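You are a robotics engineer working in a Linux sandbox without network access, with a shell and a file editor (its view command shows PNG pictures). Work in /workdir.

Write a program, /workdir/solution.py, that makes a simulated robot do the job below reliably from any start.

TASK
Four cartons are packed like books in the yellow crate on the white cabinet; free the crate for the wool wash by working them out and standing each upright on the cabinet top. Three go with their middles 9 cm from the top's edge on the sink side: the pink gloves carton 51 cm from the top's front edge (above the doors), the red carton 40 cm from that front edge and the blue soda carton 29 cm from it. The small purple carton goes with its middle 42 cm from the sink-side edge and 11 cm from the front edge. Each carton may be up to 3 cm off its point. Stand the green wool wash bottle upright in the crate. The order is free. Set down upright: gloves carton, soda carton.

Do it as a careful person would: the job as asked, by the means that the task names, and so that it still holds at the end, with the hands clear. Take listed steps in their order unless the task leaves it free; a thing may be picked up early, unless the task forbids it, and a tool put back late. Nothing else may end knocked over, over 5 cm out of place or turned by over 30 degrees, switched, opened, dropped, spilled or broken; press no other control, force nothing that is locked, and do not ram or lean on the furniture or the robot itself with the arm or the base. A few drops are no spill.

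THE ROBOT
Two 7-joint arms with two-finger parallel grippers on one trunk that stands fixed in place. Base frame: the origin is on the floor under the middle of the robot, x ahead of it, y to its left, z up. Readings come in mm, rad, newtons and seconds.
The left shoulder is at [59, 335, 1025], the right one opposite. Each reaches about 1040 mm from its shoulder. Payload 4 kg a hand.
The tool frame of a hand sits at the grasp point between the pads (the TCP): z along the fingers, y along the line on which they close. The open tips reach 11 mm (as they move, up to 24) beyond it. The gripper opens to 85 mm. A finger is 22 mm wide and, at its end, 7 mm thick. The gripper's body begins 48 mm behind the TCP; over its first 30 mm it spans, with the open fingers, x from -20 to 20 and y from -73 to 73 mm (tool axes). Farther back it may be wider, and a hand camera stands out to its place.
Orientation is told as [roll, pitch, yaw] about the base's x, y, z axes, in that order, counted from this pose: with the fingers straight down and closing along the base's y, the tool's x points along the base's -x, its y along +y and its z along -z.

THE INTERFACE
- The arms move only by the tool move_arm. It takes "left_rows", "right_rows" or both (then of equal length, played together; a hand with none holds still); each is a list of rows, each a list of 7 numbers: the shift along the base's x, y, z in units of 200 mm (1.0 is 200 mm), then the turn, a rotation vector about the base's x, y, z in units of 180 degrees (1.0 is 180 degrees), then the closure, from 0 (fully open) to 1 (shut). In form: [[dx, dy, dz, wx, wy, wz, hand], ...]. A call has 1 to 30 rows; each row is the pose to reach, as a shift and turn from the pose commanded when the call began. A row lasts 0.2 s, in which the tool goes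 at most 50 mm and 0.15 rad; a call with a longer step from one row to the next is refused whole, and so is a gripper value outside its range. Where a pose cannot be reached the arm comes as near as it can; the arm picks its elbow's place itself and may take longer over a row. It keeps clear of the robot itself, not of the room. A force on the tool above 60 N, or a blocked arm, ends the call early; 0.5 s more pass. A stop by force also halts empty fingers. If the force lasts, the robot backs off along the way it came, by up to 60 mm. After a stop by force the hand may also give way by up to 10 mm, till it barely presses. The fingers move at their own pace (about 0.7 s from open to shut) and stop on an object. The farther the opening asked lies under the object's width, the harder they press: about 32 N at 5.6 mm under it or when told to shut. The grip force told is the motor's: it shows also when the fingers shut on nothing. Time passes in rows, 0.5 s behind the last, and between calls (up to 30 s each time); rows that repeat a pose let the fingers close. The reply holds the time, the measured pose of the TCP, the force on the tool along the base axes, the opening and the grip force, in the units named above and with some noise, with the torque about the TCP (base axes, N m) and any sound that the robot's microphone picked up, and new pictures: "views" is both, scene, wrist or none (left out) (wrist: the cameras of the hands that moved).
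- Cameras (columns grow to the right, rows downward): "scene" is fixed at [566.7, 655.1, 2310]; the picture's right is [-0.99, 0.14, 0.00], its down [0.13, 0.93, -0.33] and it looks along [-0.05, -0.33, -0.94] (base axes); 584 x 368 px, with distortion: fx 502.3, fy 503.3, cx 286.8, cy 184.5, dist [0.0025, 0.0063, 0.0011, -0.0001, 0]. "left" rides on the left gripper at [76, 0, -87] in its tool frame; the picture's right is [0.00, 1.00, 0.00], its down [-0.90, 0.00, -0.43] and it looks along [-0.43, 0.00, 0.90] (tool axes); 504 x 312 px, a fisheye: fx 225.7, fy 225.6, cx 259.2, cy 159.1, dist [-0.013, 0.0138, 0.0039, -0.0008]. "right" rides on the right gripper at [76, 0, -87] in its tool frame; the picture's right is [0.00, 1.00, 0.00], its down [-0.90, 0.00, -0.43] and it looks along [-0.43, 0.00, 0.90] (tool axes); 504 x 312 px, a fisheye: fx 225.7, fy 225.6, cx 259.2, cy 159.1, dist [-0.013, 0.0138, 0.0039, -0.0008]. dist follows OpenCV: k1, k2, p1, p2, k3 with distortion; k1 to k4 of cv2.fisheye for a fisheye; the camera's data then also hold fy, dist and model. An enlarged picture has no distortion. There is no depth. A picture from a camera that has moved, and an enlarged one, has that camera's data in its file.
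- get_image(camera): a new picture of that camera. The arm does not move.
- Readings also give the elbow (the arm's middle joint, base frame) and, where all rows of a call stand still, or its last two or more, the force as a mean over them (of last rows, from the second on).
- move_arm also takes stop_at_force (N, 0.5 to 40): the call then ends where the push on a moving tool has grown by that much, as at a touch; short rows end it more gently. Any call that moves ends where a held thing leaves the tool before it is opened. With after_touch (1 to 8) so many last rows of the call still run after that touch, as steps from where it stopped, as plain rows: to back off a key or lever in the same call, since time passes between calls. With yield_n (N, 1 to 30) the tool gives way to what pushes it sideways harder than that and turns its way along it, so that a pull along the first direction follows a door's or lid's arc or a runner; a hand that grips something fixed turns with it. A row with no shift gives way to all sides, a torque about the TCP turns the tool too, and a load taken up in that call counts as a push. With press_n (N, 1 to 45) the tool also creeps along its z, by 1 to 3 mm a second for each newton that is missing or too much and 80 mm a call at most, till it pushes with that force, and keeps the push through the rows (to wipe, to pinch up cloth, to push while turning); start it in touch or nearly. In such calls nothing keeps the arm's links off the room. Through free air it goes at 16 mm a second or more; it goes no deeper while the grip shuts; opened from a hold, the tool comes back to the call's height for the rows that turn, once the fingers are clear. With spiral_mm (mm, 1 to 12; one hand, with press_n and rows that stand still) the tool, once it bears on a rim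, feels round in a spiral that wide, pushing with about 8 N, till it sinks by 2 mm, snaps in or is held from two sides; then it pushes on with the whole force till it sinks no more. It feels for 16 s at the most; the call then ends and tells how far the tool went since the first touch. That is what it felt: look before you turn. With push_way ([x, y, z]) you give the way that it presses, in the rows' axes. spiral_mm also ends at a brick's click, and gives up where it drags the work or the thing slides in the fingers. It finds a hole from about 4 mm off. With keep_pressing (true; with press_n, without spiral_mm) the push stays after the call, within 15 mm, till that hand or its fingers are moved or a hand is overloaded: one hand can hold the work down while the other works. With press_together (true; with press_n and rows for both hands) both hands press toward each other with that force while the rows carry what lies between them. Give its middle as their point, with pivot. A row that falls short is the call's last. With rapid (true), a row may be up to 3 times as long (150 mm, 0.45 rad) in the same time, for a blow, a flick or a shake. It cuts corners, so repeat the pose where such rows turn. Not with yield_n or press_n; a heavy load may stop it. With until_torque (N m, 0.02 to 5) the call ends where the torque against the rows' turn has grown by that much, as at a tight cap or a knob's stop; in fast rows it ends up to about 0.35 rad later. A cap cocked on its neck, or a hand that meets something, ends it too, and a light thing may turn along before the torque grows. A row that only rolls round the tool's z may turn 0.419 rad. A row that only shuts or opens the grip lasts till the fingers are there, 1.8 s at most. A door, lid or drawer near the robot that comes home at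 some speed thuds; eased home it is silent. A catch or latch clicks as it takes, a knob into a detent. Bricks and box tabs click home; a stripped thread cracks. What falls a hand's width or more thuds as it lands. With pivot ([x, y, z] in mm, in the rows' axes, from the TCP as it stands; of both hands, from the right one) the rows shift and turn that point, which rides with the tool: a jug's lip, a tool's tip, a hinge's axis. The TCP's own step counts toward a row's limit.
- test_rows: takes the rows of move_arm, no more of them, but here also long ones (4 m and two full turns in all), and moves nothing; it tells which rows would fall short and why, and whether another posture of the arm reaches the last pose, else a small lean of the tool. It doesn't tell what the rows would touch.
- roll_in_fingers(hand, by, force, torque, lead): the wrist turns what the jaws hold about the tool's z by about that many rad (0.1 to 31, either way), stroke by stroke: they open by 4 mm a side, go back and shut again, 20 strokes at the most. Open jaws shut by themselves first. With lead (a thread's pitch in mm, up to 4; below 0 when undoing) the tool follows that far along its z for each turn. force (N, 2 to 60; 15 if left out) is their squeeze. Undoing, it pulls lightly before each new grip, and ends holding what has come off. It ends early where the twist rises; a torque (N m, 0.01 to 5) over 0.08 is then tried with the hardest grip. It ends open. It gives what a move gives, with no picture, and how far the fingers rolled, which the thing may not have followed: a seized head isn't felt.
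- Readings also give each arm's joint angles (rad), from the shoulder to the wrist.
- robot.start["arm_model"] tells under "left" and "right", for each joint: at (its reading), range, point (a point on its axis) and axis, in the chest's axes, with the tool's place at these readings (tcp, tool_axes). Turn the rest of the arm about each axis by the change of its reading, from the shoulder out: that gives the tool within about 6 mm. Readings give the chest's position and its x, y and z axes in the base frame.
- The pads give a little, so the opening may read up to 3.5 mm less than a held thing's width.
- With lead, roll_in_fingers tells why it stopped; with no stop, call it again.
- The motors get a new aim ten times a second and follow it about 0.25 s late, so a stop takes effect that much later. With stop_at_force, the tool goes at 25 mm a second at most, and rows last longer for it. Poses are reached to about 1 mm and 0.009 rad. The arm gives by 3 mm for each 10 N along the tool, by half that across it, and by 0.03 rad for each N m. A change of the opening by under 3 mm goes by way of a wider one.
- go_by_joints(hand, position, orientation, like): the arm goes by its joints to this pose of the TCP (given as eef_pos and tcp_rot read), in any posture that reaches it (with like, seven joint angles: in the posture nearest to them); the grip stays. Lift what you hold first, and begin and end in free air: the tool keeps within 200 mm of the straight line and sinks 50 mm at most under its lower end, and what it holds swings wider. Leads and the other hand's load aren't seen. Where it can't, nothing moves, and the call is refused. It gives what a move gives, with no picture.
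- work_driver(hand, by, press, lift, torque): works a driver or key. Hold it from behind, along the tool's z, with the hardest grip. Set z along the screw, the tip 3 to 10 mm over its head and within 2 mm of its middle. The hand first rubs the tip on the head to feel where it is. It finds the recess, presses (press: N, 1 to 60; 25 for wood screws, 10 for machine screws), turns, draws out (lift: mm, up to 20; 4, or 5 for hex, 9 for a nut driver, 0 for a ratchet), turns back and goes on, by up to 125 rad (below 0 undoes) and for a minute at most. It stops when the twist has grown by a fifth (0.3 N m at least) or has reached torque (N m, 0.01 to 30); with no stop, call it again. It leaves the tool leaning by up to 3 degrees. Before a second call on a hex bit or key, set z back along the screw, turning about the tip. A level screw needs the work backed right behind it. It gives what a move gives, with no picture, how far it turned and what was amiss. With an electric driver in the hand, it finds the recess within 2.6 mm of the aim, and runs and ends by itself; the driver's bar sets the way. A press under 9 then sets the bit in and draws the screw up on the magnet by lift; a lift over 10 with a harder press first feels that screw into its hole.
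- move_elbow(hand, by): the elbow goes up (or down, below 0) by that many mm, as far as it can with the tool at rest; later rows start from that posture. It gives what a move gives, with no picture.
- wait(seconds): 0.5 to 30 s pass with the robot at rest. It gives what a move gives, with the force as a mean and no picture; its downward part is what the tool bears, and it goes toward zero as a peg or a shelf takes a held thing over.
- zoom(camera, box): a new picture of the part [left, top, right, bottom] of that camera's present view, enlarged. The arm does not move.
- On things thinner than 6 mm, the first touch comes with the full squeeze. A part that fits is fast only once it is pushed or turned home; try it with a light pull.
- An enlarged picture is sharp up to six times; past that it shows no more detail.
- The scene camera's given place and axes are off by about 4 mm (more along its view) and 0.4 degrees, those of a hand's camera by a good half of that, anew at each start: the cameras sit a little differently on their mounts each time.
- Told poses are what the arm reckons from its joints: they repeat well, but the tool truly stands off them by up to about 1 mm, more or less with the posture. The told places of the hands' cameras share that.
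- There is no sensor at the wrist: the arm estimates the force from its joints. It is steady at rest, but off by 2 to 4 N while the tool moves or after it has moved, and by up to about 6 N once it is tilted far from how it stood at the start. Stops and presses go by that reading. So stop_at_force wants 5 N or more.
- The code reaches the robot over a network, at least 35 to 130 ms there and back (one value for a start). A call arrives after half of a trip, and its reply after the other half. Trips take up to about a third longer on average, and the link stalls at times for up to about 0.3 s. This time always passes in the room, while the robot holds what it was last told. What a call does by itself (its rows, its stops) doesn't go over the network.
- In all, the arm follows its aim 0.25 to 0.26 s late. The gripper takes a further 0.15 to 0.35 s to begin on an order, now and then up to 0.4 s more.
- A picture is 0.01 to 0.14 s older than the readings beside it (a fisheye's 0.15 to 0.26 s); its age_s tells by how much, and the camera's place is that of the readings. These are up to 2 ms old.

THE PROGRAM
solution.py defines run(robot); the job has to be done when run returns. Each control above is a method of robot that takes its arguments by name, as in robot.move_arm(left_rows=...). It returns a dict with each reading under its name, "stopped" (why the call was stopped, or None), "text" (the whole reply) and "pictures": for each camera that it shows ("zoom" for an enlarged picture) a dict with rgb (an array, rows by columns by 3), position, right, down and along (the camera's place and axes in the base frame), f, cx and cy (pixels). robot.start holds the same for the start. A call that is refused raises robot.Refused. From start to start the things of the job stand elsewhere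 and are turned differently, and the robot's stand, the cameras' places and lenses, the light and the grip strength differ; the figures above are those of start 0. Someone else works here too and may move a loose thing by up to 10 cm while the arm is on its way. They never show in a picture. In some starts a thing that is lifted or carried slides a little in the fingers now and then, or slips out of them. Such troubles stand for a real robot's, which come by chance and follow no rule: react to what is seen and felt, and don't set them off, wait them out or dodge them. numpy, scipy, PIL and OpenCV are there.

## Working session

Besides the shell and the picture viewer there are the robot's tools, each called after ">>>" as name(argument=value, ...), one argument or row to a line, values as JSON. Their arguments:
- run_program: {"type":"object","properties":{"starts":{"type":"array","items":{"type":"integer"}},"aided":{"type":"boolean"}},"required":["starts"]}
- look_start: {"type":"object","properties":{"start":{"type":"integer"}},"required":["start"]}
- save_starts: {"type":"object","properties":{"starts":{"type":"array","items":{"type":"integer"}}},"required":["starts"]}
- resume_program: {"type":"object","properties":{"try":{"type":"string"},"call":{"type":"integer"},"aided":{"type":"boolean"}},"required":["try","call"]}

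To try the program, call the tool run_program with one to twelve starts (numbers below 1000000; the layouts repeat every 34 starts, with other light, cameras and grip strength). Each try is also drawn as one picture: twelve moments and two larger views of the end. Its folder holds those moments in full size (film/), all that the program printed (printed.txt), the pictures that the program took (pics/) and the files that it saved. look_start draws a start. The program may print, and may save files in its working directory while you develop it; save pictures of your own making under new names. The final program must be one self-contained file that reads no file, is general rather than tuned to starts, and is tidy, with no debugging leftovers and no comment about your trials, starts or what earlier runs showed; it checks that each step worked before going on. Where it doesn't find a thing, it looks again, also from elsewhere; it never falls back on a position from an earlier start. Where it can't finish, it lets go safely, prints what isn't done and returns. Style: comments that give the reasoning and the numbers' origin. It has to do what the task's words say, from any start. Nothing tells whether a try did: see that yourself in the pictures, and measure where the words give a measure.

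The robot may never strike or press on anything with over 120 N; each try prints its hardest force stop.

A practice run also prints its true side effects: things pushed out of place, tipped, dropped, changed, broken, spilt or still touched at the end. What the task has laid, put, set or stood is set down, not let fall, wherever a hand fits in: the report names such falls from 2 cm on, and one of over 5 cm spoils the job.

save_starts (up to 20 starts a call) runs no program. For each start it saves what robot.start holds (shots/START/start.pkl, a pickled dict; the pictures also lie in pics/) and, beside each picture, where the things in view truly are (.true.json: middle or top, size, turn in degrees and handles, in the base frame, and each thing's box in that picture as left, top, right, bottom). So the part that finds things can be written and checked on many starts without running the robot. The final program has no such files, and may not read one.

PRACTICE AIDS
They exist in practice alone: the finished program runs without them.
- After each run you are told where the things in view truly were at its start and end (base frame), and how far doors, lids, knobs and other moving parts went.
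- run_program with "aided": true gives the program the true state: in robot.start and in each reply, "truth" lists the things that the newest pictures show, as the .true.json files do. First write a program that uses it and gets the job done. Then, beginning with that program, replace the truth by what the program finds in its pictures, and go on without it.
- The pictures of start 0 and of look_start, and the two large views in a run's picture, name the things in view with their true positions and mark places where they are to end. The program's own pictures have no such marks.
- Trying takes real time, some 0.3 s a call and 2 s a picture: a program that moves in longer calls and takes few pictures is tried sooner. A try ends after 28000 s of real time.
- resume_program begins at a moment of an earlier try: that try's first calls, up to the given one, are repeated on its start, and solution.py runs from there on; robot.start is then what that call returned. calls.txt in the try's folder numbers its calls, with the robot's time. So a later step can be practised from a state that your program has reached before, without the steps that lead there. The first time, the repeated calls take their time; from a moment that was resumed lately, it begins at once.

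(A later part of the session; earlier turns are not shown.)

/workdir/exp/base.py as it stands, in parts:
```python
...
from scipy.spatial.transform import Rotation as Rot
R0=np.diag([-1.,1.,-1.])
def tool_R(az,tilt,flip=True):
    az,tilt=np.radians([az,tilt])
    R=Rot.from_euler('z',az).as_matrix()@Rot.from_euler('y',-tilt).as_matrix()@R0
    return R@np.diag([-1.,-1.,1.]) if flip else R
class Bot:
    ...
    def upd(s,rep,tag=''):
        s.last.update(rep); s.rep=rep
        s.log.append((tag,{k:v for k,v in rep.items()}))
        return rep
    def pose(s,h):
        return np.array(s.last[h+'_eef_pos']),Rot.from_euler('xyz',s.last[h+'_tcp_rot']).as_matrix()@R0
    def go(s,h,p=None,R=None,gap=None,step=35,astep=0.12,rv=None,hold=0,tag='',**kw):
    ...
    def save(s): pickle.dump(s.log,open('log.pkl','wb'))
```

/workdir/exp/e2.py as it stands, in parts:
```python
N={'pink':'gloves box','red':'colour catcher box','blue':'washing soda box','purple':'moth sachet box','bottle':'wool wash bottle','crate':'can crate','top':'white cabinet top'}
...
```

>>> run_program(
  starts=[2,9],
  aided=true,
)

```text
start 2: the program ran to its end; ended at 154 s after 80 calls; force stops 2, the hardest at 60 N; side effects: none; picture: runs/005_start2/film.png
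truly, at the start (base frame, mm): gloves box middle [440.0, -12.0, 964.0], turned 0.0 degrees; white cabinet top top [620.0, 150.0, 870.0], turned -90.0 degrees; colour catcher box middle [440.0, 32.0, 949.0], turned 0.0 degrees; washing soda box middle [440.0, 84.0, 959.0], turned 0.0 degrees; moth sachet box middle [440.0, -56.0, 944.0], turned 0.0 degrees; wool wash bottle middle [797.0, 51.0, 993.0], turned 75.0 degrees; can crate middle [440.0, -1.0, 915.0], turned -90.0 degrees; ammonia bottle cap middle [632.0, 134.0, 1179.0], turned -49.0 degrees; ammonia bottle middle [632.0, 134.0, 1028.0], turned -49.0 degrees; bleach jug cap middle [707.0, 233.0, 1227.0], turned -35.0 degrees; bleach jug middle [708.0, 232.0, 1053.0], turned -35.0 degrees; wool wash bottle cap middle [798.0, 56.0, 1128.0], turned 75.0 degrees
truly, at the end (base frame, mm): gloves box middle [857.0, -159.0, 960.0], turned -1.0 degrees; white cabinet top top [620.0, 150.0, 870.0], turned -90.0 degrees; colour catcher box middle [722.0, -160.0, 945.0], turned 0.0 degrees; washing soda box middle [592.0, -161.0, 955.0], turned 0.0 degrees; moth sachet box middle [430.0, 170.0, 940.0], turned 0.0 degrees; wool wash bottle middle [447.0, -5.0, 997.0], turned 76.0 degrees; can crate top [440.0, -1.0, 874.0], turned -90.0 degrees; wool wash bottle cap middle [448.0, 0.0, 1132.0], turned 76.0 degrees; ammonia bottle cap middle [632.0, 134.0, 1179.0], turned -49.0 degrees; ammonia bottle middle [632.0, 134.0, 1028.0], turned -49.0 degrees; can crate middle [440.0, -1.0, 915.0], turned -90.0 degrees; bleach jug cap middle [707.0, 233.0, 1227.0], turned -35.0 degrees; bleach jug middle [708.0, 232.0, 1053.0], turned -35.0 degrees
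truly, parts that move: hot tap turns from 0 (shut) to 120 (open) degrees: 0 at the start, 0 to 0 on the way, 0 at the end; washer wall switch turns from -7 (shut) to 7 (open) degrees: 7 at the start, 7 to 7 on the way, 7 at the end; cold tap turns from 0 (shut) to 120 (open) degrees: 0 at the start, 0 to 0 on the way, 0 at the end
.3  0.3  1.6  0.   1.4  0.2]  
pre right t130.9 p [ 707.2    7.1 1172.7] err [ 1. -0. -0.] F [1.1, 2.4, 3.8] gap 85.2 0.1 q [ 0.6  0.4  0.1  1.5 -0.2  0.3  0.2]  
    truth bottle [797.0, 51.0, 993.0] 75.0 0 [870.0, 1116.0] seen
pre right t132.0 p [ 751.6   31.3 1143.1] err [-1. -0.  0.] F [0.5, 3.5, 3.9] gap 85.2 0.0 q [ 0.5  0.5  0.1  1.3 -0.2  0.2  0.2]  
in right t134.8 p [ 794.6   54.3 1118.6] err [0. 0. 0.] F [1.9, 3.1, 3.9] gap 85.2 0.2 q [ 0.5  0.7  0.1  1.2 -0.2  0.3  0.2]  
    weigh bottle [1.8, 2.7, 3.5] [-0.54, 0.65, -0.04]
shut right t138.0 p [ 794.3   54.3 1118.8] err [ 0. -0.  0.] F [1.7, 2.5, 4.0] gap 48.5 20.4 q [ 0.5  0.7  0.1  1.2 -0.2  0.3  0.2]  
    truth bottle [797.0, 51.0, 993.0] 75.0 0 [870.0, 1116.0] seen
lift right t139.0 p [ 794.6   53.3 1135.3] err [ 0. -1. -3.] F [0.9, 1.4, -5.5] gap 48.5 19.6 q [ 0.6  0.6  0.1  1.1 -0.3  0.3  0.2]  
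    truth bottle [797.0, 51.0, 1009.0] 75.0 0 [886.0, 1132.0] seen
    weigh bottle [1.1, 1.5, -5.3] [-0.59, 0.65, -0.02]
carry right t143.0 p [ 639.6  -25.7 1238.7] err [-0. -1.  0.] F [1.8, 3.2, -5.6] gap 48.5 19.9 q [ 0.7  0.2  0.2  1.5 -0.2  0.4  0.1]  
    truth bottle [643.0, -28.0, 1113.0] 75.0 0 [989.0, 1236.0] seen
carry right t145.8 p [ 4.4120e+02 -1.1000e+00  1.2397e+03] err [ 1. -0.  1.] F [1.3, 2.4, -5.2] gap 48.5 20.0 q [ 1.  -0.1  0.1  1.9  0.8  0.6 -1. ]  
    truth bottle [445.0, -4.0, 1114.0] 75.0 1 [991.0, 1237.0] seen
lower right t147.5 p [4.3910e+02 3.0000e-01 1.1433e+03] err [-1.  1. -0.] F [0.0, 2.2, -4.5] gap 48.5 19.2 q [ 0.9 -0.1 -0.1  2.1  1.4  0.4 -1.6]  
    truth bottle [443.0, -3.0, 1018.0] 75.0 1 [894.0, 1141.0] seen
set right t149.4 p [ 4.3980e+02 -9.0000e-01  1.1229e+03] err [-0.  0.  9.] F [0.7, 0.8, -1.7] gap 48.5 19.6 q [ 0.9 -0.  -0.1  2.2  1.5  0.4 -1.8] stopped in row 1 (right hand): the force on the tool changed by as much as was asked; the commanded pose now lies on the row's line, as far along as the tool got 
    truth bottle [444.0, -4.0, 997.0] 76.0 1 [874.0, 1121.0] seen
    weigh bottle [1.2, 1.7, -4.2] [-0.57, 0.73, 0.05]
open right t152.0 p [ 4.4020e+02 -9.0000e-01  1.1232e+03] err [0. 0. 0.] F [2.1, 2.4, 5.7] gap 85.2 0.1 q [ 0.9 -0.  -0.1  2.2  1.5  0.4 -1.8]  
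    truth bottle [447.0, -5.0, 997.0] 76.0 0 [874.0, 1120.0] seen
away right t153.6 p [ 439.2   -1.3 1243. ] err [-1. -0. -0.] F [1.4, 3.6, 3.2] gap 85.2 0.1 q [ 1.1 -0.2  0.1  1.9  0.8  0.6 -1. ]  
    truth bottle [447.0, -5.0, 997.0] 76.0 0 [874.0, 1120.0] seen
real 342.4697868824005

start 9: the program crashed; ended at 136 s after 73 calls; force stops 2, the hardest at 74 N; side effects: washing soda box tipped; colour catcher box tipped; gloves box tipped; colour catcher box broken; moth sachet box broken; gloves box broken; picture: runs/005_start9/film.png
truly, at the start (base frame, mm): gloves box middle [440.0, -36.0, 964.0], turned 0.0 degrees; white cabinet top top [620.0, 150.0, 870.0], turned -90.0 degrees; colour catcher box middle [440.0, 8.0, 949.0], turned 0.0 degrees; washing soda box middle [440.0, 60.0, 959.0], turned 0.0 degrees; moth sachet box middle [440.0, -80.0, 944.0], turned 0.0 degrees; wool wash bottle middle [754.0, -38.0, 993.0], turned 5.0 degrees; ammonia bottle cap middle [632.0, 110.0, 1179.0], turned -49.0 degrees; ammonia bottle middle [632.0, 110.0, 1028.0], turned -49.0 degrees; can crate middle [440.0, -25.0, 915.0], turned -90.0 degrees; bleach jug middle [708.0, 208.0, 1053.0], turned -35.0 degrees; bleach jug cap middle [707.0, 209.0, 1227.0], turned -35.0 degrees; wool wash bottle cap middle [759.0, -38.0, 1128.0], turned 5.0 degrees
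truly, at the end (base frame, mm): gloves box middle [755.0, -523.0, 636.0], turned 4.0 degrees; white cabinet top top [620.0, 150.0, 870.0], turned -90.0 degrees; colour catcher box middle [808.0, -244.0, 887.0], turned 87.0 degrees; washing soda box middle [640.0, -161.0, 925.0], turned 179.0 degrees; moth sachet box middle [430.0, 170.0, 940.0], turned 0.0 degrees; wool wash bottle middle [755.0, -38.0, 1013.0], turned 3.0 degrees; can crate top [356.0, 5.0, 874.0], turned -110.0 degrees; wool wash bottle cap middle [760.0, -36.0, 1148.0], turned 3.0 degrees; ammonia bottle cap middle [632.0, 110.0, 1179.0], turned -49.0 degrees; ammonia bottle middle [632.0, 110.0, 1028.0], turned -49.0 degrees; bleach jug cap middle [707.0, 209.0, 1227.0], turned -35.0 degrees; bleach jug middle [708.0, 208.0, 1053.0], turned -35.0 degrees; washer wall switch middle [935.0, 261.0, 1108.0], turned to 7.0 degrees (shut -7.0, open 7.0); gas cock middle [896.0, -384.0, 1294.0], turned to -0.0 degrees (shut 90.0, open 0.0); hot tap middle [859.0, -445.0, 1020.0], turned to 0.0 degrees (shut 0.0, open 120.0)
truly, parts that move: gas cock turns from 90 (shut) to 0 (open) degrees: -0 at the start, -0 to -0 on the way, -0 at the end; hot tap turns from 0 (shut) to 120 (open) degrees: 0 at the start, 0 to 0 on the way, 0 at the end; washer wall switch turns from -7 (shut) to 7 (open) degrees: 7 at the start, 7 to 7 on the way, 7 at the end
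0] 0.0 1 [889.0, 1030.0] seen
set left t117.0 p [ 427.7  169.3 1001.3] err [ 0. -1. 11.] F [-0.9, 0.1, -0.1] gap 34.3 35.9 q [ 0.3  0.1 -0.2  2.   0.3  0.8 -0.7] stopped in row 1 (left hand): the force on the tool changed by as much as was asked; the commanded pose now lies on the row's line, as far along as the tool got 
    truth purple [430.0, 169.0, 940.0] 0.0 0 [870.0, 1010.0] seen
    weigh purple [0.4, -0.8, 0.2] [0.07, 0.08, -0.02]
open left t119.5 p [ 427.6  170.3 1001.4] err [ 0. -0.  0.] F [0.4, -0.5, -0.1] gap 62.4 0.0 q [ 0.3  0.1 -0.2  2.   0.3  0.8 -0.7]  
    truth purple [430.0, 170.0, 940.0] 0.0 0 [870.0, 1010.0] seen
away left t121.0 p [ 396.5  169.9 1106.1] err [-1. -0.  0.] F [-0.9, -0.7, 0.4] gap 62.4 0.1 q [ 0.3 -0.1 -0.3  1.8  0.2  1.1 -0.6]  
    truth purple [430.0, 170.0, 940.0] 0.0 0 [870.0, 1010.0] seen
park left t123.3 p [ 380.4  399.4 1250. ] err [ 0. -1.  0.] F [0.7, -1.0, 0.3] gap 62.4 0.0 q [ 0.2 -0.3  0.3  1.6  0.   1.4  0.1]  
pre right t125.7 p [ 663.9  -77.4 1173.2] err [1. 1. 0.] F [-0.7, 0.2, -0.2] gap 85.1 0.1 q [ 0.5  0.2  0.2  1.7 -0.3  0.2  0.2]  
    truth bottle [754.0, -38.0, 993.0] 5.0 0 [870.0, 1116.0] seen
pre right t126.8 p [ 710.8  -58.8 1143.1] err [-0. -1.  0.] F [-1.0, -0.5, -0.2] gap 85.1 0.0 q [ 0.4  0.4  0.1  1.6 -0.3  0.1  0.3]  
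in right t129.6 p [ 754.8  -38.8 1118.3] err [-0.  0. -0.] F [-1.3, -0.6, -1.4] gap 85.1 0.1 q [ 0.4  0.5  0.1  1.5 -0.3  0.1  0.3]  
    weigh bottle [-0.7, 0.1, -0.7] [0.09, -0.14, 0.03]
shut right t132.7 p [ 754.4  -39.  1118.7] err [-0. -0.  0.] F [-0.8, -1.5, 1.4] gap 48.8 42.1 q [ 0.4  0.5  0.1  1.5 -0.3  0.1  0.3]  
    truth bottle [754.0, -37.0, 993.0] 4.0 0 [870.0, 1116.0] seen
lift right t134.6 p [ 755.1  -39.4 1139.1] err [ 0. -0.  1.] F [0.5, -0.5, -12.2] gap 48.8 41.1 q [ 0.5  0.5  0.1  1.4 -0.3  0.2  0.3]  
    truth bottle [755.0, -38.0, 1013.0] 4.0 1 [890.0, 1137.0] seen
    weigh bottle [1.5, 0.9, -11.6] [0.13, -0.09, -0.11]
Traceback (most recent call last):
  File "solution.py", line 37, in run
    try: main(robot,b)
         ~~~~^^^^^^^^^
  File "solution.py", line 84, in main
    cr=C('crate')
  File "solution.py", line 47, in <lambda>
    C=lambda k:np.array(T[N[k]]['centre'])
                        ~~~~~~~^^^^^^^^^^
KeyError: 'centre'
```

```bash
cd /workdir; cat > show.sh <<'E'
#!/bin/bash
sed -e 's/stopped in row \([0-9]*\) ([a-z]* hand): the force on the tool changed by.*/TOUCH/' -e 's/ err \[[^]]*\]//' -e 's/ q \[[^]]*\]//' -e 's/  */ /g' -e 's/\.0\([],]\)/\1/g' "$1" | cut -c1-260
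E
chmod +x show.sh; ./show.sh runs/005_start2/printed.txt | sed -n 5,98p
```

```text
pink above right t14.7 p [ 434.2 -12.1 1150.1] F [1, 0.8, 1.7] gap 62.4 0.0 
 truth pink [440, -12, 964] 0.0 0 [874, 1054] seen
near right t15.7 p [ 433.9 -12.3 1080. ] F [1.3, 1.9, 4.1] gap 62.4 0.1 
down right t17.5 p [ 434.2 -11.8 1050.5] F [1.6, 1.5, 3.5] gap 62.4 0.1 
 weigh pink [2.1, 1.4, 4.3] [-0.22, 0.64, 0.01]
shut right t20.1 p [ 434.2 -12. 1051. ] F [2.4, 1.5, 4.1] gap 38.9 19.6 
 truth pink [440, -12, 964] 0.0 0 [874, 1054] seen
lift right t21.1 p [ 434.3 -11.2 1070.5] F [1.2, 0.9, 1.2] gap 38.9 19.9 
 truth pink [440, -11, 984] 0.0 0 [894, 1074] seen
 weigh pink [1.4, 1.2, 0.6] [-0.06, 0.35, 0.1]
lift right t24.8 p [ 434.7 -11.5 1226. ] F [0.1, 1.7, -0.3] gap 38.9 19.8 
 truth pink [445, -13, 1119] 0.0 4 [1025, 1212] seen
carry right t26.7 p [ 434.2 -160.5 1225.2] F [1.2, 2.8, 0.8] gap 38.9 19.8 
 truth pink [445, -162, 1118] 0.0 4 [1024, 1211] seen
carry right t31.1 p [ 831.9 -159.4 1227.8] F [2.7, 3.2, 2.6] gap 38.9 19.5 stopped in row 17 (right hand): the force on the tool passed its limit at 60 N (the readings are from after the stop); the commanded pose is now the measured one 
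 truth pink [850, -159, 1121] 0.0 8 [1025, 1217] seen
lower right t32.1 p [ 830.5 -159.9 1212.5] F [2.8, 2, 0.4] gap 38.9 19.6 stopped in row 3 (right hand): the force on the tool passed its limit at 60 N (the readings are from after the stop); the commanded pose is now the measured one 
 truth pink [847, -160, 1106] 0.0 8 [1010, 1202] seen
set right t37.9 p [ 834.1 -160.5 1094.1] F [0.6, 1.3, 2.1] gap 38.9 19.8 TOUCH
 truth pink [849, -160, 983] 0.0 6 [888, 1078] seen
 weigh pink [0.9, 2.1, 2.5] [-0.19, 0.38, -0.04]
open right t40.5 p [ 834. -160.5 1094.3] F [0.4, 2.5, 3.4] gap 61.9 0.0 
 truth pink [857, -159, 960] -1.0 0 [870, 1050] seen
away right t41.5 p [ 806.1 -159.3 1156.6] F [0.7, 1.2, 1.3] gap 61.9 0.0 
 truth pink [857, -159, 960] -1.0 0 [870, 1050] seen
blue above right t44.9 p [ 438.9 84.2 1149.6] F [0.7, 0.4, 1.3] gap 77.3 0.0 
 truth blue [440, 84, 959] 0.0 0 [874, 1044] seen
near right t46.1 p [ 438.4 83.6 1078.9] F [-0.5, 1.8, 0.2] gap 77.3 0.1 
down right t47.9 p [ 438.5 84.3 1048.5] F [-1, 0.2, 2.2] gap 77.3 0.1 
 weigh blue [-0.4, 0.2, 2.5] [0.02, 0, 0.05]
shut right t51.0 p [ 438.5 84. 1048.5] F [-0.7, -0.8, 2.6] gap 54.7 19.5 
 truth blue [440, 84, 959] 0.0 0 [874, 1044] seen
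lift right t52.2 p [ 439.1 83.4 1067.8] F [-0.6, 0.5, -7.7] gap 54.7 19.6 
 truth blue [441, 83, 978] 0.0 0 [893, 1063] seen
 weigh blue [-0.1, 0.4, -7.9] [0.14, -0.01, 0.03]
lift right t56.5 p [ 438.7 84.1 1224.8] F [0.8, 1.5, -7.6] gap 54.7 19.9 
 truth blue [440, 84, 1135] 0.0 0 [1050, 1220] seen
carry right t59.8 p [ 439.1 -159.6 1222.9] F [-0.7, 1.6, -8.1] gap 54.7 19.9 
 truth blue [440, -160, 1134] 0.0 0 [1048, 1219] seen
carry right t62.6 p [ 589.8 -159.5 1223.3] F [-1.9, 1.2, -5.5] gap 54.7 19.8 
 truth blue [591, -160, 1134] 0.0 0 [1049, 1219] seen
lower right t65.4 p [ 591.7 -160.4 1070.5] F [-0.4, 0.4, -6.7] gap 54.7 20.0 
 truth blue [593, -161, 974] 0.0 0 [889, 1059] seen
set right t67.2 p [ 590.3 -160.7 1051.4] F [1.5, 0.3, -4] gap 54.7 19.7 TOUCH
 truth blue [592, -161, 955] 0.0 0 [870, 1040] seen
 weigh blue [1.5, 0, -4.7] [0.09, 0.18, 0.14]
open right t69.7 p [ 590.2 -160.5 1051.8] F [-0.5, 1.8, 1] gap 77.5 0.0 
 truth blue [592, -161, 955] 0.0 0 [870, 1040] seen
away right t71.1 p [ 560.5 -160. 1153.6] F [0, -0.5, 0.1] gap 77.5 0.0 
 truth blue [592, -161, 955] 0.0 0 [870, 1040] seen
red above right t73.1 p [ 436.1 32.4 1151.1] F [1, 0.5, 1] gap 61.7 0.0 
 truth red [440, 32, 949] 0.0 0 [874, 1024] seen
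near right t74.5 p [ 436. 31.4 1039.5] F [0.5, 1.8, 3] gap 61.7 0.1 
down right t76.3 p [ 435.7 32.1 1009.4] F [0.1, 1.7, 2.2] gap 61.7 0.0 
 weigh red [0, 1.5, 2.7] [-0.21, 0.24, 0.03]
shut right t79.5 p [ 435.6 32.1 1009.6] F [0.3, 1.3, 2.9] gap 39.1 19.5 
 truth red [440, 32, 949] 0.0 0 [874, 1024] seen
lift right t80.8 p [ 436.4 31.8 1029.7] F [0.1, 1.5, -1.1] gap 39.1 19.5 
 truth red [441, 32, 969] 0.0 0 [894, 1044] seen
 weigh red [-0.3, 1.8, -0.6] [-0.27, -0.15, 0.07]
lift right t84.2 p [ 435.8 31.5 1184.6] F [1.5, 0.9, 0.1] gap 39.1 19.7 
 truth red [440, 31, 1124] 0.0 0 [1049, 1199] seen
carry right t86.6 p [ 436.4 -159.1 1184.1] F [0.7, 1.9, 0.4] gap 39.1 19.6 
 truth red [441, -159, 1123] 0.0 0 [1048, 1198] seen
carry right t89.6 p [ 718. -160.3 1185.8] F [1.4, 2.1, 0.5] gap 39.1 19.4 
 truth red [722, -161, 1125] 0.0 0 [1050, 1200] seen
lower right t91.6 p [ 717.6 -159.6 1030.5] F [0, 3, 1.6] gap 39.1 19.5 
 truth red [722, -160, 970] 0.0 0 [894, 1045] seen
set right t93.7 p [ 718. -159.7 1005.5] F [-0.9, 0.9, 2] gap 39.1 19.7 TOUCH
 truth red [722, -160, 945] 0.0 0 [870, 1020] seen
 weigh red [-0.7, 0.6, 1.6] [-0.06, -0.05, 0.14]
open right t96.4 p [ 718. -159.7 1005.5] F [-0.4, 1, 1.5] gap 62.4 0.1 
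 truth red [722, -160, 945] 0.0 0 [870, 1020] seen
away right t97.8 p [ 688.1 -160.4 1116.5] F [1.3, 1.2, -0.1] gap 62.4 0.1 
 truth red [722, -160, 945] 0.0 0 [870, 1020] seen
park right t100.0 p [ 449.8 -279.7 1199.2] F [0.2, 0.6, 2.2] gap 62.4 0.1 
purple above left t103.2 p [ 437.3 -56.9 1149.8] F [2.4, -0.5, -0.7] gap 62.4 0.1 
 truth purple [440, -56, 944] 0.0 0 [874, 1014] seen
near left t104.6 p [ 436.7 -54.7 1029.9] F [0.9, -0.1, -0.2] gap 62.4 0.0 
down left t106.4 p [437.6 -57. 999.3] F [2.9, -0.2, 0.5] gap 62.4 0.0 
 weigh purple [2.9, 0.1, 0] [-0.06, 0.62, 0.13]
shut left t109.5 p [ 437.5 -56.6 1000. ] F [2.6, 0.1, -0.1] gap 39.1 19.8 
 truth purple [440, -57, 944] 0.0 0 [874, 1014] seen
lift left t110.6 p [ 437.4 -56.1 1019.2] F [1.7, -0.1, -2.2] gap 39.1 19.3 
 truth purple [440, -56, 963] 0.0 0 [893, 1034] seen
 weigh purple [1.6, 0, -1.9] [-0.03, 0.3, -0.18]
lift left t114.2 p [ 437.4 -55.5 1174.7] F [0.6, -0.3, -1.5] gap 39.1 19.8 
 truth purple [440, -55, 1119] 0.0 0 [1049, 1189] seen
carry left t116.8 p [ 437.8 170.1 1175. ] F [1.4, -2.2, -1.1] gap 39.1 19.4 
 truth purple [440, 170, 1119] 0.0 0 [1049, 1189] seen
carry left t117.6 p [ 426.9 169.5 1174.8] F [2.3, -1.5, -1.3] gap 39.1 19.9 
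 truth purple [430, 170, 1119] 0.0 0 [1049, 1189] seen
lower left t119.7 p [ 427.3 170.3 1020.4] F [1.6, -0.6, -1.2] gap 39.1 19.5 
 truth purple [430, 170, 965] 0.0 0 [894, 1035] seen
```

```bash
cd /workdir; ./show.sh runs/005_start9/printed.txt | sed -n 5,92p
```

```text
pink above right t14.0 p [ 433.4 -36.3 1149.5] F [-1.2, -1.7, -0.1] gap 62.4 0.0 
 truth pink [440, -36, 964] 0.0 0 [874, 1054] seen
near right t15.1 p [ 434.7 -36.3 1080.3] F [0.1, -0.5, -1.1] gap 62.4 0.1 
down right t16.9 p [ 434.8 -35.3 1050.6] F [-0.1, -0.3, -0.8] gap 62.4 0.2 
 weigh pink [0.2, -1.5, -1.2] [0.29, 0.01, 0.1]
shut right t20.1 p [ 434.4 -35.5 1051.6] F [-0.8, -1.1, 1] gap 30.4 35.5 
 truth pink [440, -35, 964] 0.0 0 [874, 1054] seen
lift right t21.1 p [ 434. -35.8 1069.5] F [-0.2, -0.3, -1.8] gap 30.4 36.0 
 truth pink [440, -35, 982] 0.0 0 [892, 1072] seen
 weigh pink [-0.3, -0.1, -2.2] [0.13, -0.28, -0.27]
lift right t24.6 p [ 434.5 -36.6 1225.1] F [0.4, -1.2, -2.1] gap 30.4 35.8 
 truth pink [441, -36, 1133] 0.0 1 [1043, 1224] seen
carry right t26.2 p [ 434.2 -159.6 1225.6] F [1, 0.9, -1.4] gap 30.4 35.5 
 truth pink [441, -159, 1134] 0.0 1 [1043, 1225] seen
carry right t30.5 p [ 765.4 -165.4 1228.2] F [-4.2, -1, -1.3] gap 30.4 35.4 stopped in row 17 (right hand): the arm was blocked (hand on something outside); the commanded pose is now the measured one 
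 truth pink [765, -169, 1136] -1.0 5 [1042, 1230] seen
lower right t31.6 p [ 770.9 -165.8 1215.6] F [-0.2, -0.1, -1.1] gap 30.4 35.5 stopped in row 3 (right hand): the force on the tool passed its limit at 60 N (the readings are from after the stop); the commanded pose is now the measured one 
 truth pink [772, -169, 1123] -1.0 4 [1030, 1216] seen
set right t33.1 p [ 775.1 -164.9 1203.8] F [1.7, -0.2, -3.8] gap 30.4 35.3 TOUCH
 truth pink [776, -169, 1111] -1.0 4 [1018, 1205] seen
 weigh pink [0.7, -0.5, -6.4] [-0.12, -0.01, -0.11]
open right t36.7 p [ 775.3 -165. 1203.8] F [0.8, -1.2, -2.3] gap 62.4 0.1 
 truth pink [794, -456, 700] -20.0 106 [623, 776] seen
away right t37.8 p [ 805.6 -160. 1158.8] F [-1, -0.1, -0.3] gap 62.4 0.1 
 truth pink [755, -523, 636] 4.0 90 [616, 656] seen
blue above right t41.1 p [ 439.1 60.1 1149.5] F [0.3, -0.5, -1] gap 77.5 0.1 
 truth blue [440, 60, 959] 0.0 0 [874, 1044] seen
near right t42.3 p [ 437.9 60.3 1079.6] F [-0.7, -1.3, 0.2] gap 77.5 0.1 
down right t44.2 p [ 439. 60.1 1047.8] F [-1, -0.7, -0.1] gap 77.5 0.0 
 weigh blue [-0.9, -0.4, 0.1] [0.05, -0.12, -0.09]
shut right t47.3 p [ 438.8 59.4 1048. ] F [-0.1, -2.4, -0.2] gap 54.8 41.8 
 truth blue [440, 60, 959] 0.0 0 [874, 1044] seen
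lift right t48.5 p [ 438.9 60.4 1068.2] F [-1, -1.2, -10.1] gap 54.8 41.6 
 truth blue [440, 61, 979] 0.0 0 [894, 1064] seen
 weigh blue [-0.8, -1.3, -9.7] [0.19, -0.29, -0.16]
lift right t52.0 p [ 438.6 59.9 1223.7] F [-0.5, -2, -10.3] gap 54.8 41.7 
 truth blue [440, 60, 1134] 0.0 0 [1049, 1220] seen
carry right t54.5 p [ 438.5 -159.7 1224.2] F [-1.5, 0.6, -9] gap 54.8 41.6 
 truth blue [440, -159, 1128] 0.0 0 [1043, 1213] seen
carry right t56.7 p [ 590.9 -160.3 1223.2] F [-0.7, 0.4, -10.5] gap 54.8 41.6 
 truth blue [592, -160, 1127] 0.0 0 [1042, 1213] seen
lower right t58.8 p [ 590.9 -159.4 1074. ] F [-2.4, -0.4, -3.1] gap 54.8 41.8 
 truth blue [556, -159, 994] 0.0 33 [893, 1096] seen
set right t60.7 p [ 590.1 -159.9 1050.5] F [-1.2, -0.7, -7.9] gap 54.8 41.6 TOUCH
 truth blue [553, -160, 972] -1.0 34 [870, 1073] seen
 weigh blue [-0.5, 0.3, -8.7] [-0.08, -0.39, -0.07]
open right t63.2 p [ 590.4 -159.9 1051. ] F [-0.9, 0.3, -0.1] gap 77.5 0.1 
 truth blue [640, -161, 925] -180.0 90 [870, 980] seen
away right t64.7 p [ 560.3 -160.1 1153.9] F [-0.9, 0.6, -1.5] gap 77.5 0.1 
 truth blue [640, -161, 925] -180.0 90 [870, 980] seen
red above right t66.9 p [ 370.2 28.7 1150.2] F [-0.4, -0.2, -0.9] gap 62.7 0.0 
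 truth red [374, 29, 949] -18.0 0 [874, 1024] seen
near right t68.5 p [ 369.6 29.1 1039.8] F [-0.6, -0.4, 0.8] gap 62.7 0.1 
down right t70.3 p [ 369.9 28.6 1009.4] F [0.8, 0.4, -0.7] gap 62.7 0.1 
 weigh red [0.8, -0.1, -0.6] [0.1, 0, -0.04]
shut right t73.5 p [ 369.8 28.8 1011.4] F [-0.3, 0.1, 2.9] gap 34.3 36.6 
 truth red [376, 30, 949] -1.0 0 [874, 1024] seen
lift right t74.5 p [ 369.8 29.1 1028.5] F [0.6, 0.1, -3.3] gap 34.3 36.6 
 truth red [376, 30, 966] -1.0 0 [891, 1041] seen
 weigh red [0.3, 0.4, -2.4] [-0.01, -0.04, -0.22]
lift right t78.2 p [ 370.6 28.8 1184.3] F [-0.3, -1.1, -3.2] gap 34.3 36.1 
 truth red [377, 29, 1122] -1.0 0 [1047, 1197] seen
carry right t80.5 p [ 369.6 -160.8 1185.1] F [-0.8, 1.1, -1.3] gap 34.3 35.7 
 truth red [377, -160, 1117] 0.0 0 [1042, 1193] seen
carry right t83.9 p [ 718.7 -159.4 1185.4] F [-0.4, -0.4, -2.8] gap 34.3 36.5 
 truth red [726, -159, 1117] 0.0 0 [1041, 1192] seen
lower right t86.1 p [ 722.5 -160.8 1111.3] F [-1.9, -0.5, -1.5] gap 34.0 36.3 stopped in row 7 (right hand): the force on the tool passed its limit at 74 N (the readings are from after the stop); the commanded pose is now the measured one 
 truth red [733, -160, 1056] 0.0 1 [980, 1132] seen
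set right t87.3 p [ 722. -160.7 1111.3] F [-1.3, -0.1, 0] gap 34.0 35.0 TOUCH
 truth red [732, -160, 1056] 0.0 1 [980, 1132] seen
 weigh red [-1.8, 0.4, -0.2] [0.06, -0.09, -0.05]
open right t89.8 p [ 722.3 -159.8 1111.3] F [-2.4, 0.2, -0.4] gap 62.4 0.1 
 truth red [808, -245, 890] 87.0 90 [866, 914] seen
away right t90.7 p [ 687.9 -160.7 1115.3] F [-1.2, -0.5, -0.2] gap 62.4 0.1 
 truth red [808, -244, 887] 87.0 90 [866, 907] seen
park right t93.1 p [ 449.9 -279.8 1200.3] F [0, 0.9, -1.5] gap 62.4 0.1 
purple above left t97.1 p [ 354.6 -57.3 1150.5] F [-0.1, -0.9, -0.1] gap 62.4 0.1 
 truth purple [357, -58, 944] -20.0 0 [874, 1014] seen
near left t99.2 p [ 354.3 -58.9 1029.4] F [1.1, -1.2, 1.1] gap 62.4 0.0 
down left t101.1 p [354.4 -58.2 999.8] F [0.3, -2.1, 0] gap 62.4 0.1 
 weigh purple [0.2, -1.8, 0.4] [0.33, -0.09, 0.07]
shut left t104.3 p [ 353.9 -58. 1001.3] F [-0.5, -0.6, 2.7] gap 34.6 36.4 
 truth purple [357, -58, 944] -1.0 0 [874, 1014] seen
lift left t105.4 p [ 354.6 -58.1 1017.6] F [-0.2, -2, -1.9] gap 34.3 22.9 
 truth purple [358, -58, 956] 0.0 1 [886, 1027] seen
 weigh purple [-0.6, -1.9, -1.6] [0.38, -0.17, 0.04]
lift left t108.8 p [ 353.8 -57.8 1174.4] F [-0.6, -0.9, -0.3] gap 34.3 35.5 
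 truth purple [357, -58, 1113] 0.0 1 [1043, 1184] seen
```

```bash
cd /workdir
ls -la --time-style=full-iso runs/005_start2 runs/005_start9 | grep -v '^total' | cut -c30-; head -20 runs/005_start2/calls.txt | cut -c1-150; ls runs/005_start9/film; ./show.sh runs/005_start9/printed.txt | sed -n 93,98p
```

```text
4096 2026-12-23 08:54:28.765206893 +0000 .
4096 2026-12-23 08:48:21.737193478 +0000 ..
1479 1970-01-01 00:00:00.000000000 +0000 calls.txt
4096 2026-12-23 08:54:28.753206893 +0000 film
6043 1970-01-01 00:00:00.000000000 +0000 film.png
0727 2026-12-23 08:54:04.549206008 +0000 log.pkl
4096 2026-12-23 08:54:04.498286026 +0000 pics
3850 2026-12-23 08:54:04.553206008 +0000 printed.txt
5279 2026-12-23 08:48:20.962349523 +0000 solution.py


096 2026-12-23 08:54:08.809206164 +0000 .
096 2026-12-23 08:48:21.737193478 +0000 ..
340 1970-01-01 00:00:00.000000000 +0000 calls.txt
096 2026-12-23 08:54:08.789206163 +0000 film
206 1970-01-01 00:00:00.000000000 +0000 film.png
096 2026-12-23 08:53:29.409569728 +0000 pics
175 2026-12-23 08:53:31.717204808 +0000 printed.txt
279 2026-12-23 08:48:21.746188256 +0000 solution.py
1 3.5 s move_arm
2 5.1 s move_arm
3 8.7 s move_arm
4 12.5 s move_arm
5 14.7 s move_arm
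6 15.7 s move_arm
7 17.5 s move_arm
8 18.7 s wait
9 20.1 s move_arm
10 21.1 s move_arm
11 22.4 s wait
12 24.8 s move_arm
13 26.7 s move_arm
14 31.1 s move_arm
15 32.1 s move_arm
16 37.9 s move_arm
17 39.1 s wait
18 40.5 s move_arm
19 41.5 s move_arm
20 44.9 s move_arm
00_0s.png
01_14s.png
02_26s.png
03_37s.png
04_49s.png
05_61s.png
06_73s.png
07_86s.png
08_99s.png
09_111s.png
10_126s.png
11_136s.png
carry left t111.5 p [ 354.3 170.2 1175.1] F [-0.7, -2.1, -0.8] gap 34.3 35.9 
 truth purple [358, 170, 1114] 0.0 1 [1043, 1185] seen
carry left t112.9 p [ 428.3 169.8 1174.4] F [0.2, -1.1, -0.3] gap 34.3 35.7 
 truth purple [431, 170, 1113] 0.0 1 [1043, 1184] seen
lower left t115.1 p [ 426.4 169.8 1020.9] F [1.1, -0.7, -1.6] gap 34.3 35.6 
 truth purple [429, 170, 959] 0.0 1 [889, 1030] seen
```

View /workdir/runs/005_start9/film.png

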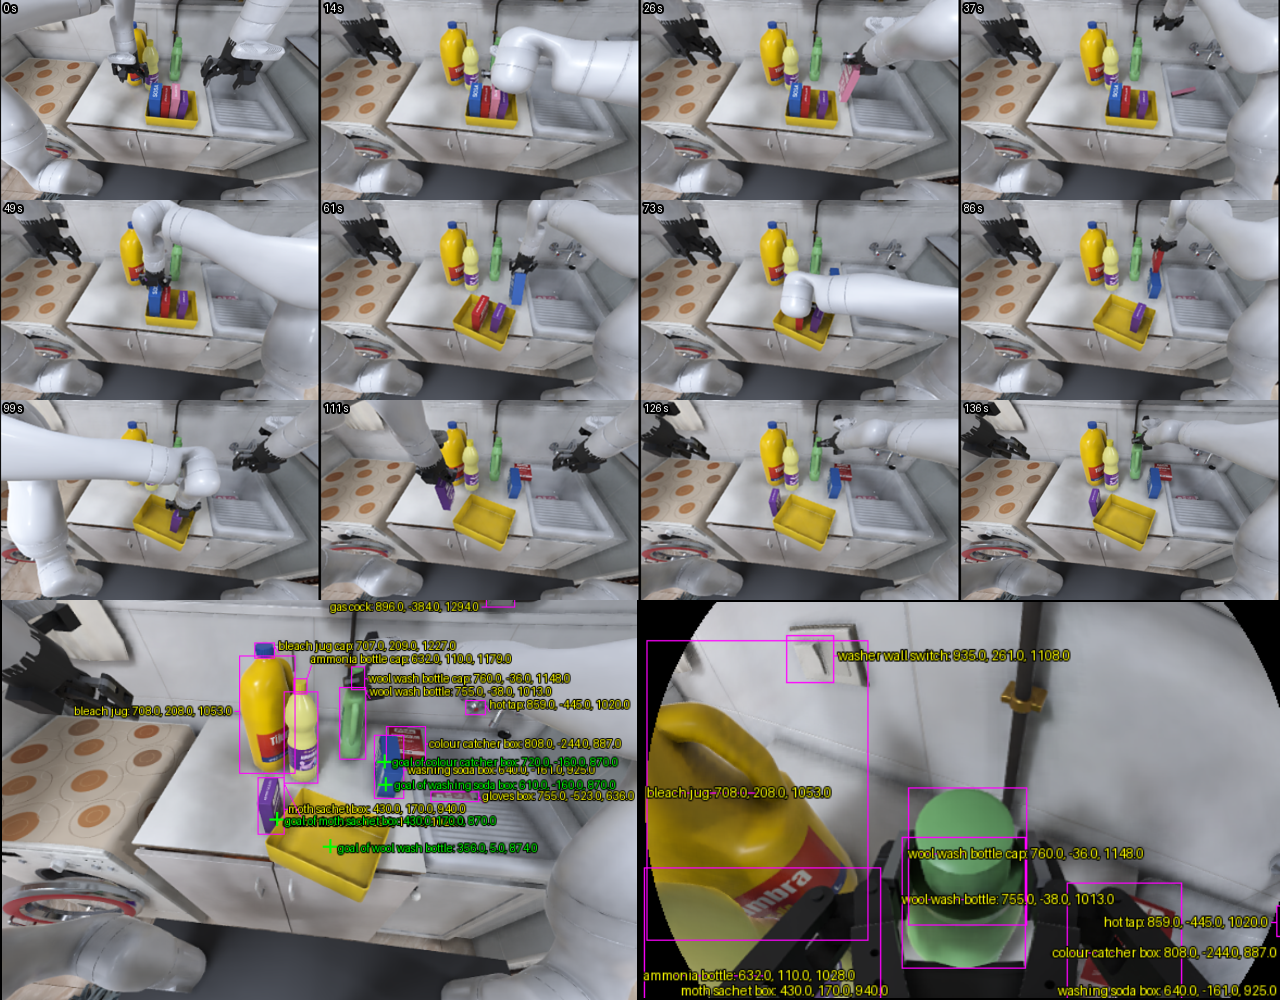

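```bash
cd /workdir
python3 - <<'E'
s=open('exp/base.py').read()
s=s.replace("R0=np.diag","_f=open('log.txt','w')\ndef print(*a): _f.write(' '.join(str(x) for x in a)+'\\n'); _f.flush()\nR0=np.diag",1)
open('exp/base.py','w').write(s)
E
cat > exp/e3.py <<'E'
N={'pink':'gloves box','red':'colour catcher box','blue':'washing soda box','purple':'moth sachet box','bottle':'wool wash bottle','crate':'can crate','top':'white cabinet top'}
def run(robot):
    b=Bot(robot); t0=time.time()
    try: main(robot,b)
    except AssertionError as e: print('ABORT',e)
    b.save(); print('real',time.time()-t0)
def main(robot,b):
    T={}
    def tr(rep,k=None,h=None):
        for t in rep.get('truth',[]):
            if 'centre' in t or t['name']==N['top']: T[t['name']]=t
        if k:
            t=T[N[k]]; print('    truth',k,t['centre'],t['yaw'],t['tilt'],'rel',(np.array(t['centre'])-b.pose(h)[0]).round(),'' if any(x['name']==N[k] for x in rep['truth']) else 'OLD')
    tr(robot.start)
    C=lambda k:np.array(T[N[k]]['centre'])
    o=np.array(T[N['top']]['top'])-[300,400,0]
    b.go('left',[380,380,1220],tag='up'); b.go('right',[380,-250,1220],tag='up')
    for h in ['left','right']: b.go(h,rv=np.array([0,0,-np.pi*np.sign(robot.start['arm_model'][h]['axis'][6][2])]),astep=0.3,tag='flip')
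    b.go('right',gap=0,hold=4,tag='empty'); S=b.last['right_gripper_force']
    if abs(C('crate')[1]+1)<0.5:
        b.go('left',[380,130,1220],tool_R(-90,65),tag='v')
        b.go('right',[380,-150,1170],tool_R(90,0),tag='v')
        for g in [85,62,50,40]:
            b.go('right',gap=g,tag='gap'); b.upd(robot.zoom(camera='left',box=[180,20,340,180]),'zoom')
        b.go('right',[380,-200,1200],tool_R(0,20),tag='v')
    b.go('left',[380,380,1220],tool_R(-20,30),tag='park')
    def mv(h,k,p,R=None,tag='',**kw):
        r=b.go(h,p,R,tag=tag,views='wrist',**kw); tr(r,k,h)
        if r[h+'_finger_gap']<T[N[k]]['size'][1]*0.66 and k!='bottle' or r[h+'_finger_gap']<30 or (r['stopped'] and tag!='set'):
            print('LOST',r['text']); b.upd(robot.wait(seconds=1.0)); tr(b.upd(robot.get_image(camera='scene')),k,h); tr(b.upd(robot.get_image(camera=h)),k,h); return False
        return True
    def carton(h,k,tilt,low,goal,az2,under):
      for attempt in range(3):
        if T[N[k]]['tilt']>5 or T[N[k]]['foot_top_z'][0]>880: assert 0,'fallen'
        H=T[N[k]]['size'][2]; W=T[N[k]]['size'][1]; t=np.radians(tilt); e=22.3 if W<50 else 20
        yaw=lambda:(T[N[k]]['yaw']+90)%180-90
        c=C(k); R=tool_R(yaw(),tilt)
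        g=np.array([c[0]-8*np.sin(t),c[1],low+e*np.cos(t)+11*np.sin(t)])
        tr(b.go(h,[g[0],g[1],1150],R,gap=W+22,tag=k+' above',views='wrist'),k,h)
        c=C(k); g[:2]=c[0]-8*np.sin(t),c[1]
        tr(b.go(h,g+[0,0,45],tool_R(yaw(),tilt),tag='near',views='wrist'),k,h); r=b.go(h,g,tag='down',stop_at_force=8); assert not r['stopped']
        tr(b.go(h,gap=W-under,tag='shut',views='wrist'),k,h)
        up={'pink':105,'blue':160,'red':178,'purple':105}[k]
        p=np.array([o[0]+goal[0],o[1]+goal[1],g[2]-4]); R2=tool_R(az2,tilt)
        mid=[o[0]+300,g[1]-10,g[2]+up] if k=='pink' else [g[0],p[1],g[2]+up]
        ok=mv(h,k,g+[0,0,15],step=10,tag='lift') and mv(h,k,g+[0,0,45],step=15,tag='lift') and mv(h,k,g+[0,0,80],step=15,tag='lift') and mv(h,k,g+[0,0,up],step=20,tag='lift') and mv(h,k,mid,step=25,tag='carry') and (k!='pink' or mv(h,k,[mid[0],p[1],mid[2]],tag='carry')) and mv(h,k,[p[0],p[1],g[2]+up],R2,step=25,tag='carry') and mv(h,k,p+[0,0,30],step=25,tag='lower') and mv(h,k,p-[0,0,5],stop_at_force=6,tag='set')
        tr(b.go(h,gap=W+12,tag='open',views='wrist'),k,h)
        q=b.pose(h)[0]; tr(b.go(h,[q[0]-20,q[1],1150],tag='away',views='wrist'),k,h)
        if ok: return
    u=3.0 if S>20 else 4.0
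    carton('right','pink',40,1027,(510,90),0,u)
    carton('right','blue',10,1027,(290,90),60,8)
    carton('right','red',30,985,(400,90),70,u+0.5)
    b.go('right',[450,-280,1200],tool_R(0,30),tag='park')
    carton('left','purple',5,968,(110,420),0,u-0.7)
    b.go('left',[380,400,1250],tool_R(0,30),tag='park')
    h='right';k='bottle'
    def cap():
        t=T[N[k]]; a=np.radians(t['yaw']); return np.array([t['centre'][0]+5*np.cos(a),t['centre'][1]+5*np.sin(a),1113])
    for attempt in range(3):
        assert T[N[k]]['tilt']<5
        c=cap(); az=np.degrees(np.arctan2(c[1]+335,c[0]-59)); R=tool_R(az,60)
        tr(b.go(h,c-160*R[:,2],R,gap=85,tag='pre',views='wrist'),k,h); c=cap()
        tr(b.go(h,c-70*R[:,2],tag='pre',views='wrist'),k,h); c=cap(); g=c-5*R[:,2]+[0,0,3]; r=b.go(h,g,tag='in',stop_at_force=8); assert not r['stopped']
        tr(b.go(h,gap=0,tag='shut',views='wrist'),k,h)
        cr=C('crate')
        ok=mv(h,k,g+[0,0,15],step=10,tag='lift') and mv(h,k,g+[0,0,45],step=10,tag='lift') and mv(h,k,[cr[0]+230,o[1]+235,g[2]+45],step=20,tag='carry') and mv(h,k,[cr[0]+200,o[1]+225,g[2]+120],step=20,tag='carry') and mv(h,k,[cr[0],cr[1],g[2]+120],step=20,tag='carry') and mv(h,k,[cr[0],cr[1],g[2]+30],step=20,tag='lower') and mv(h,k,[cr[0],cr[1],g[2]-5],stop_at_force=8,tag='set')
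        tr(b.go(h,gap=85,tag='open',views='wrist'),k,h)
        tr(b.go(h,b.pose(h)[0]-100*R[:,2],tag='away',views='both'),k,h)
        if ok: break
E
cat exp/base.py exp/e3.py > solution.py
```

```text
(no output)
```

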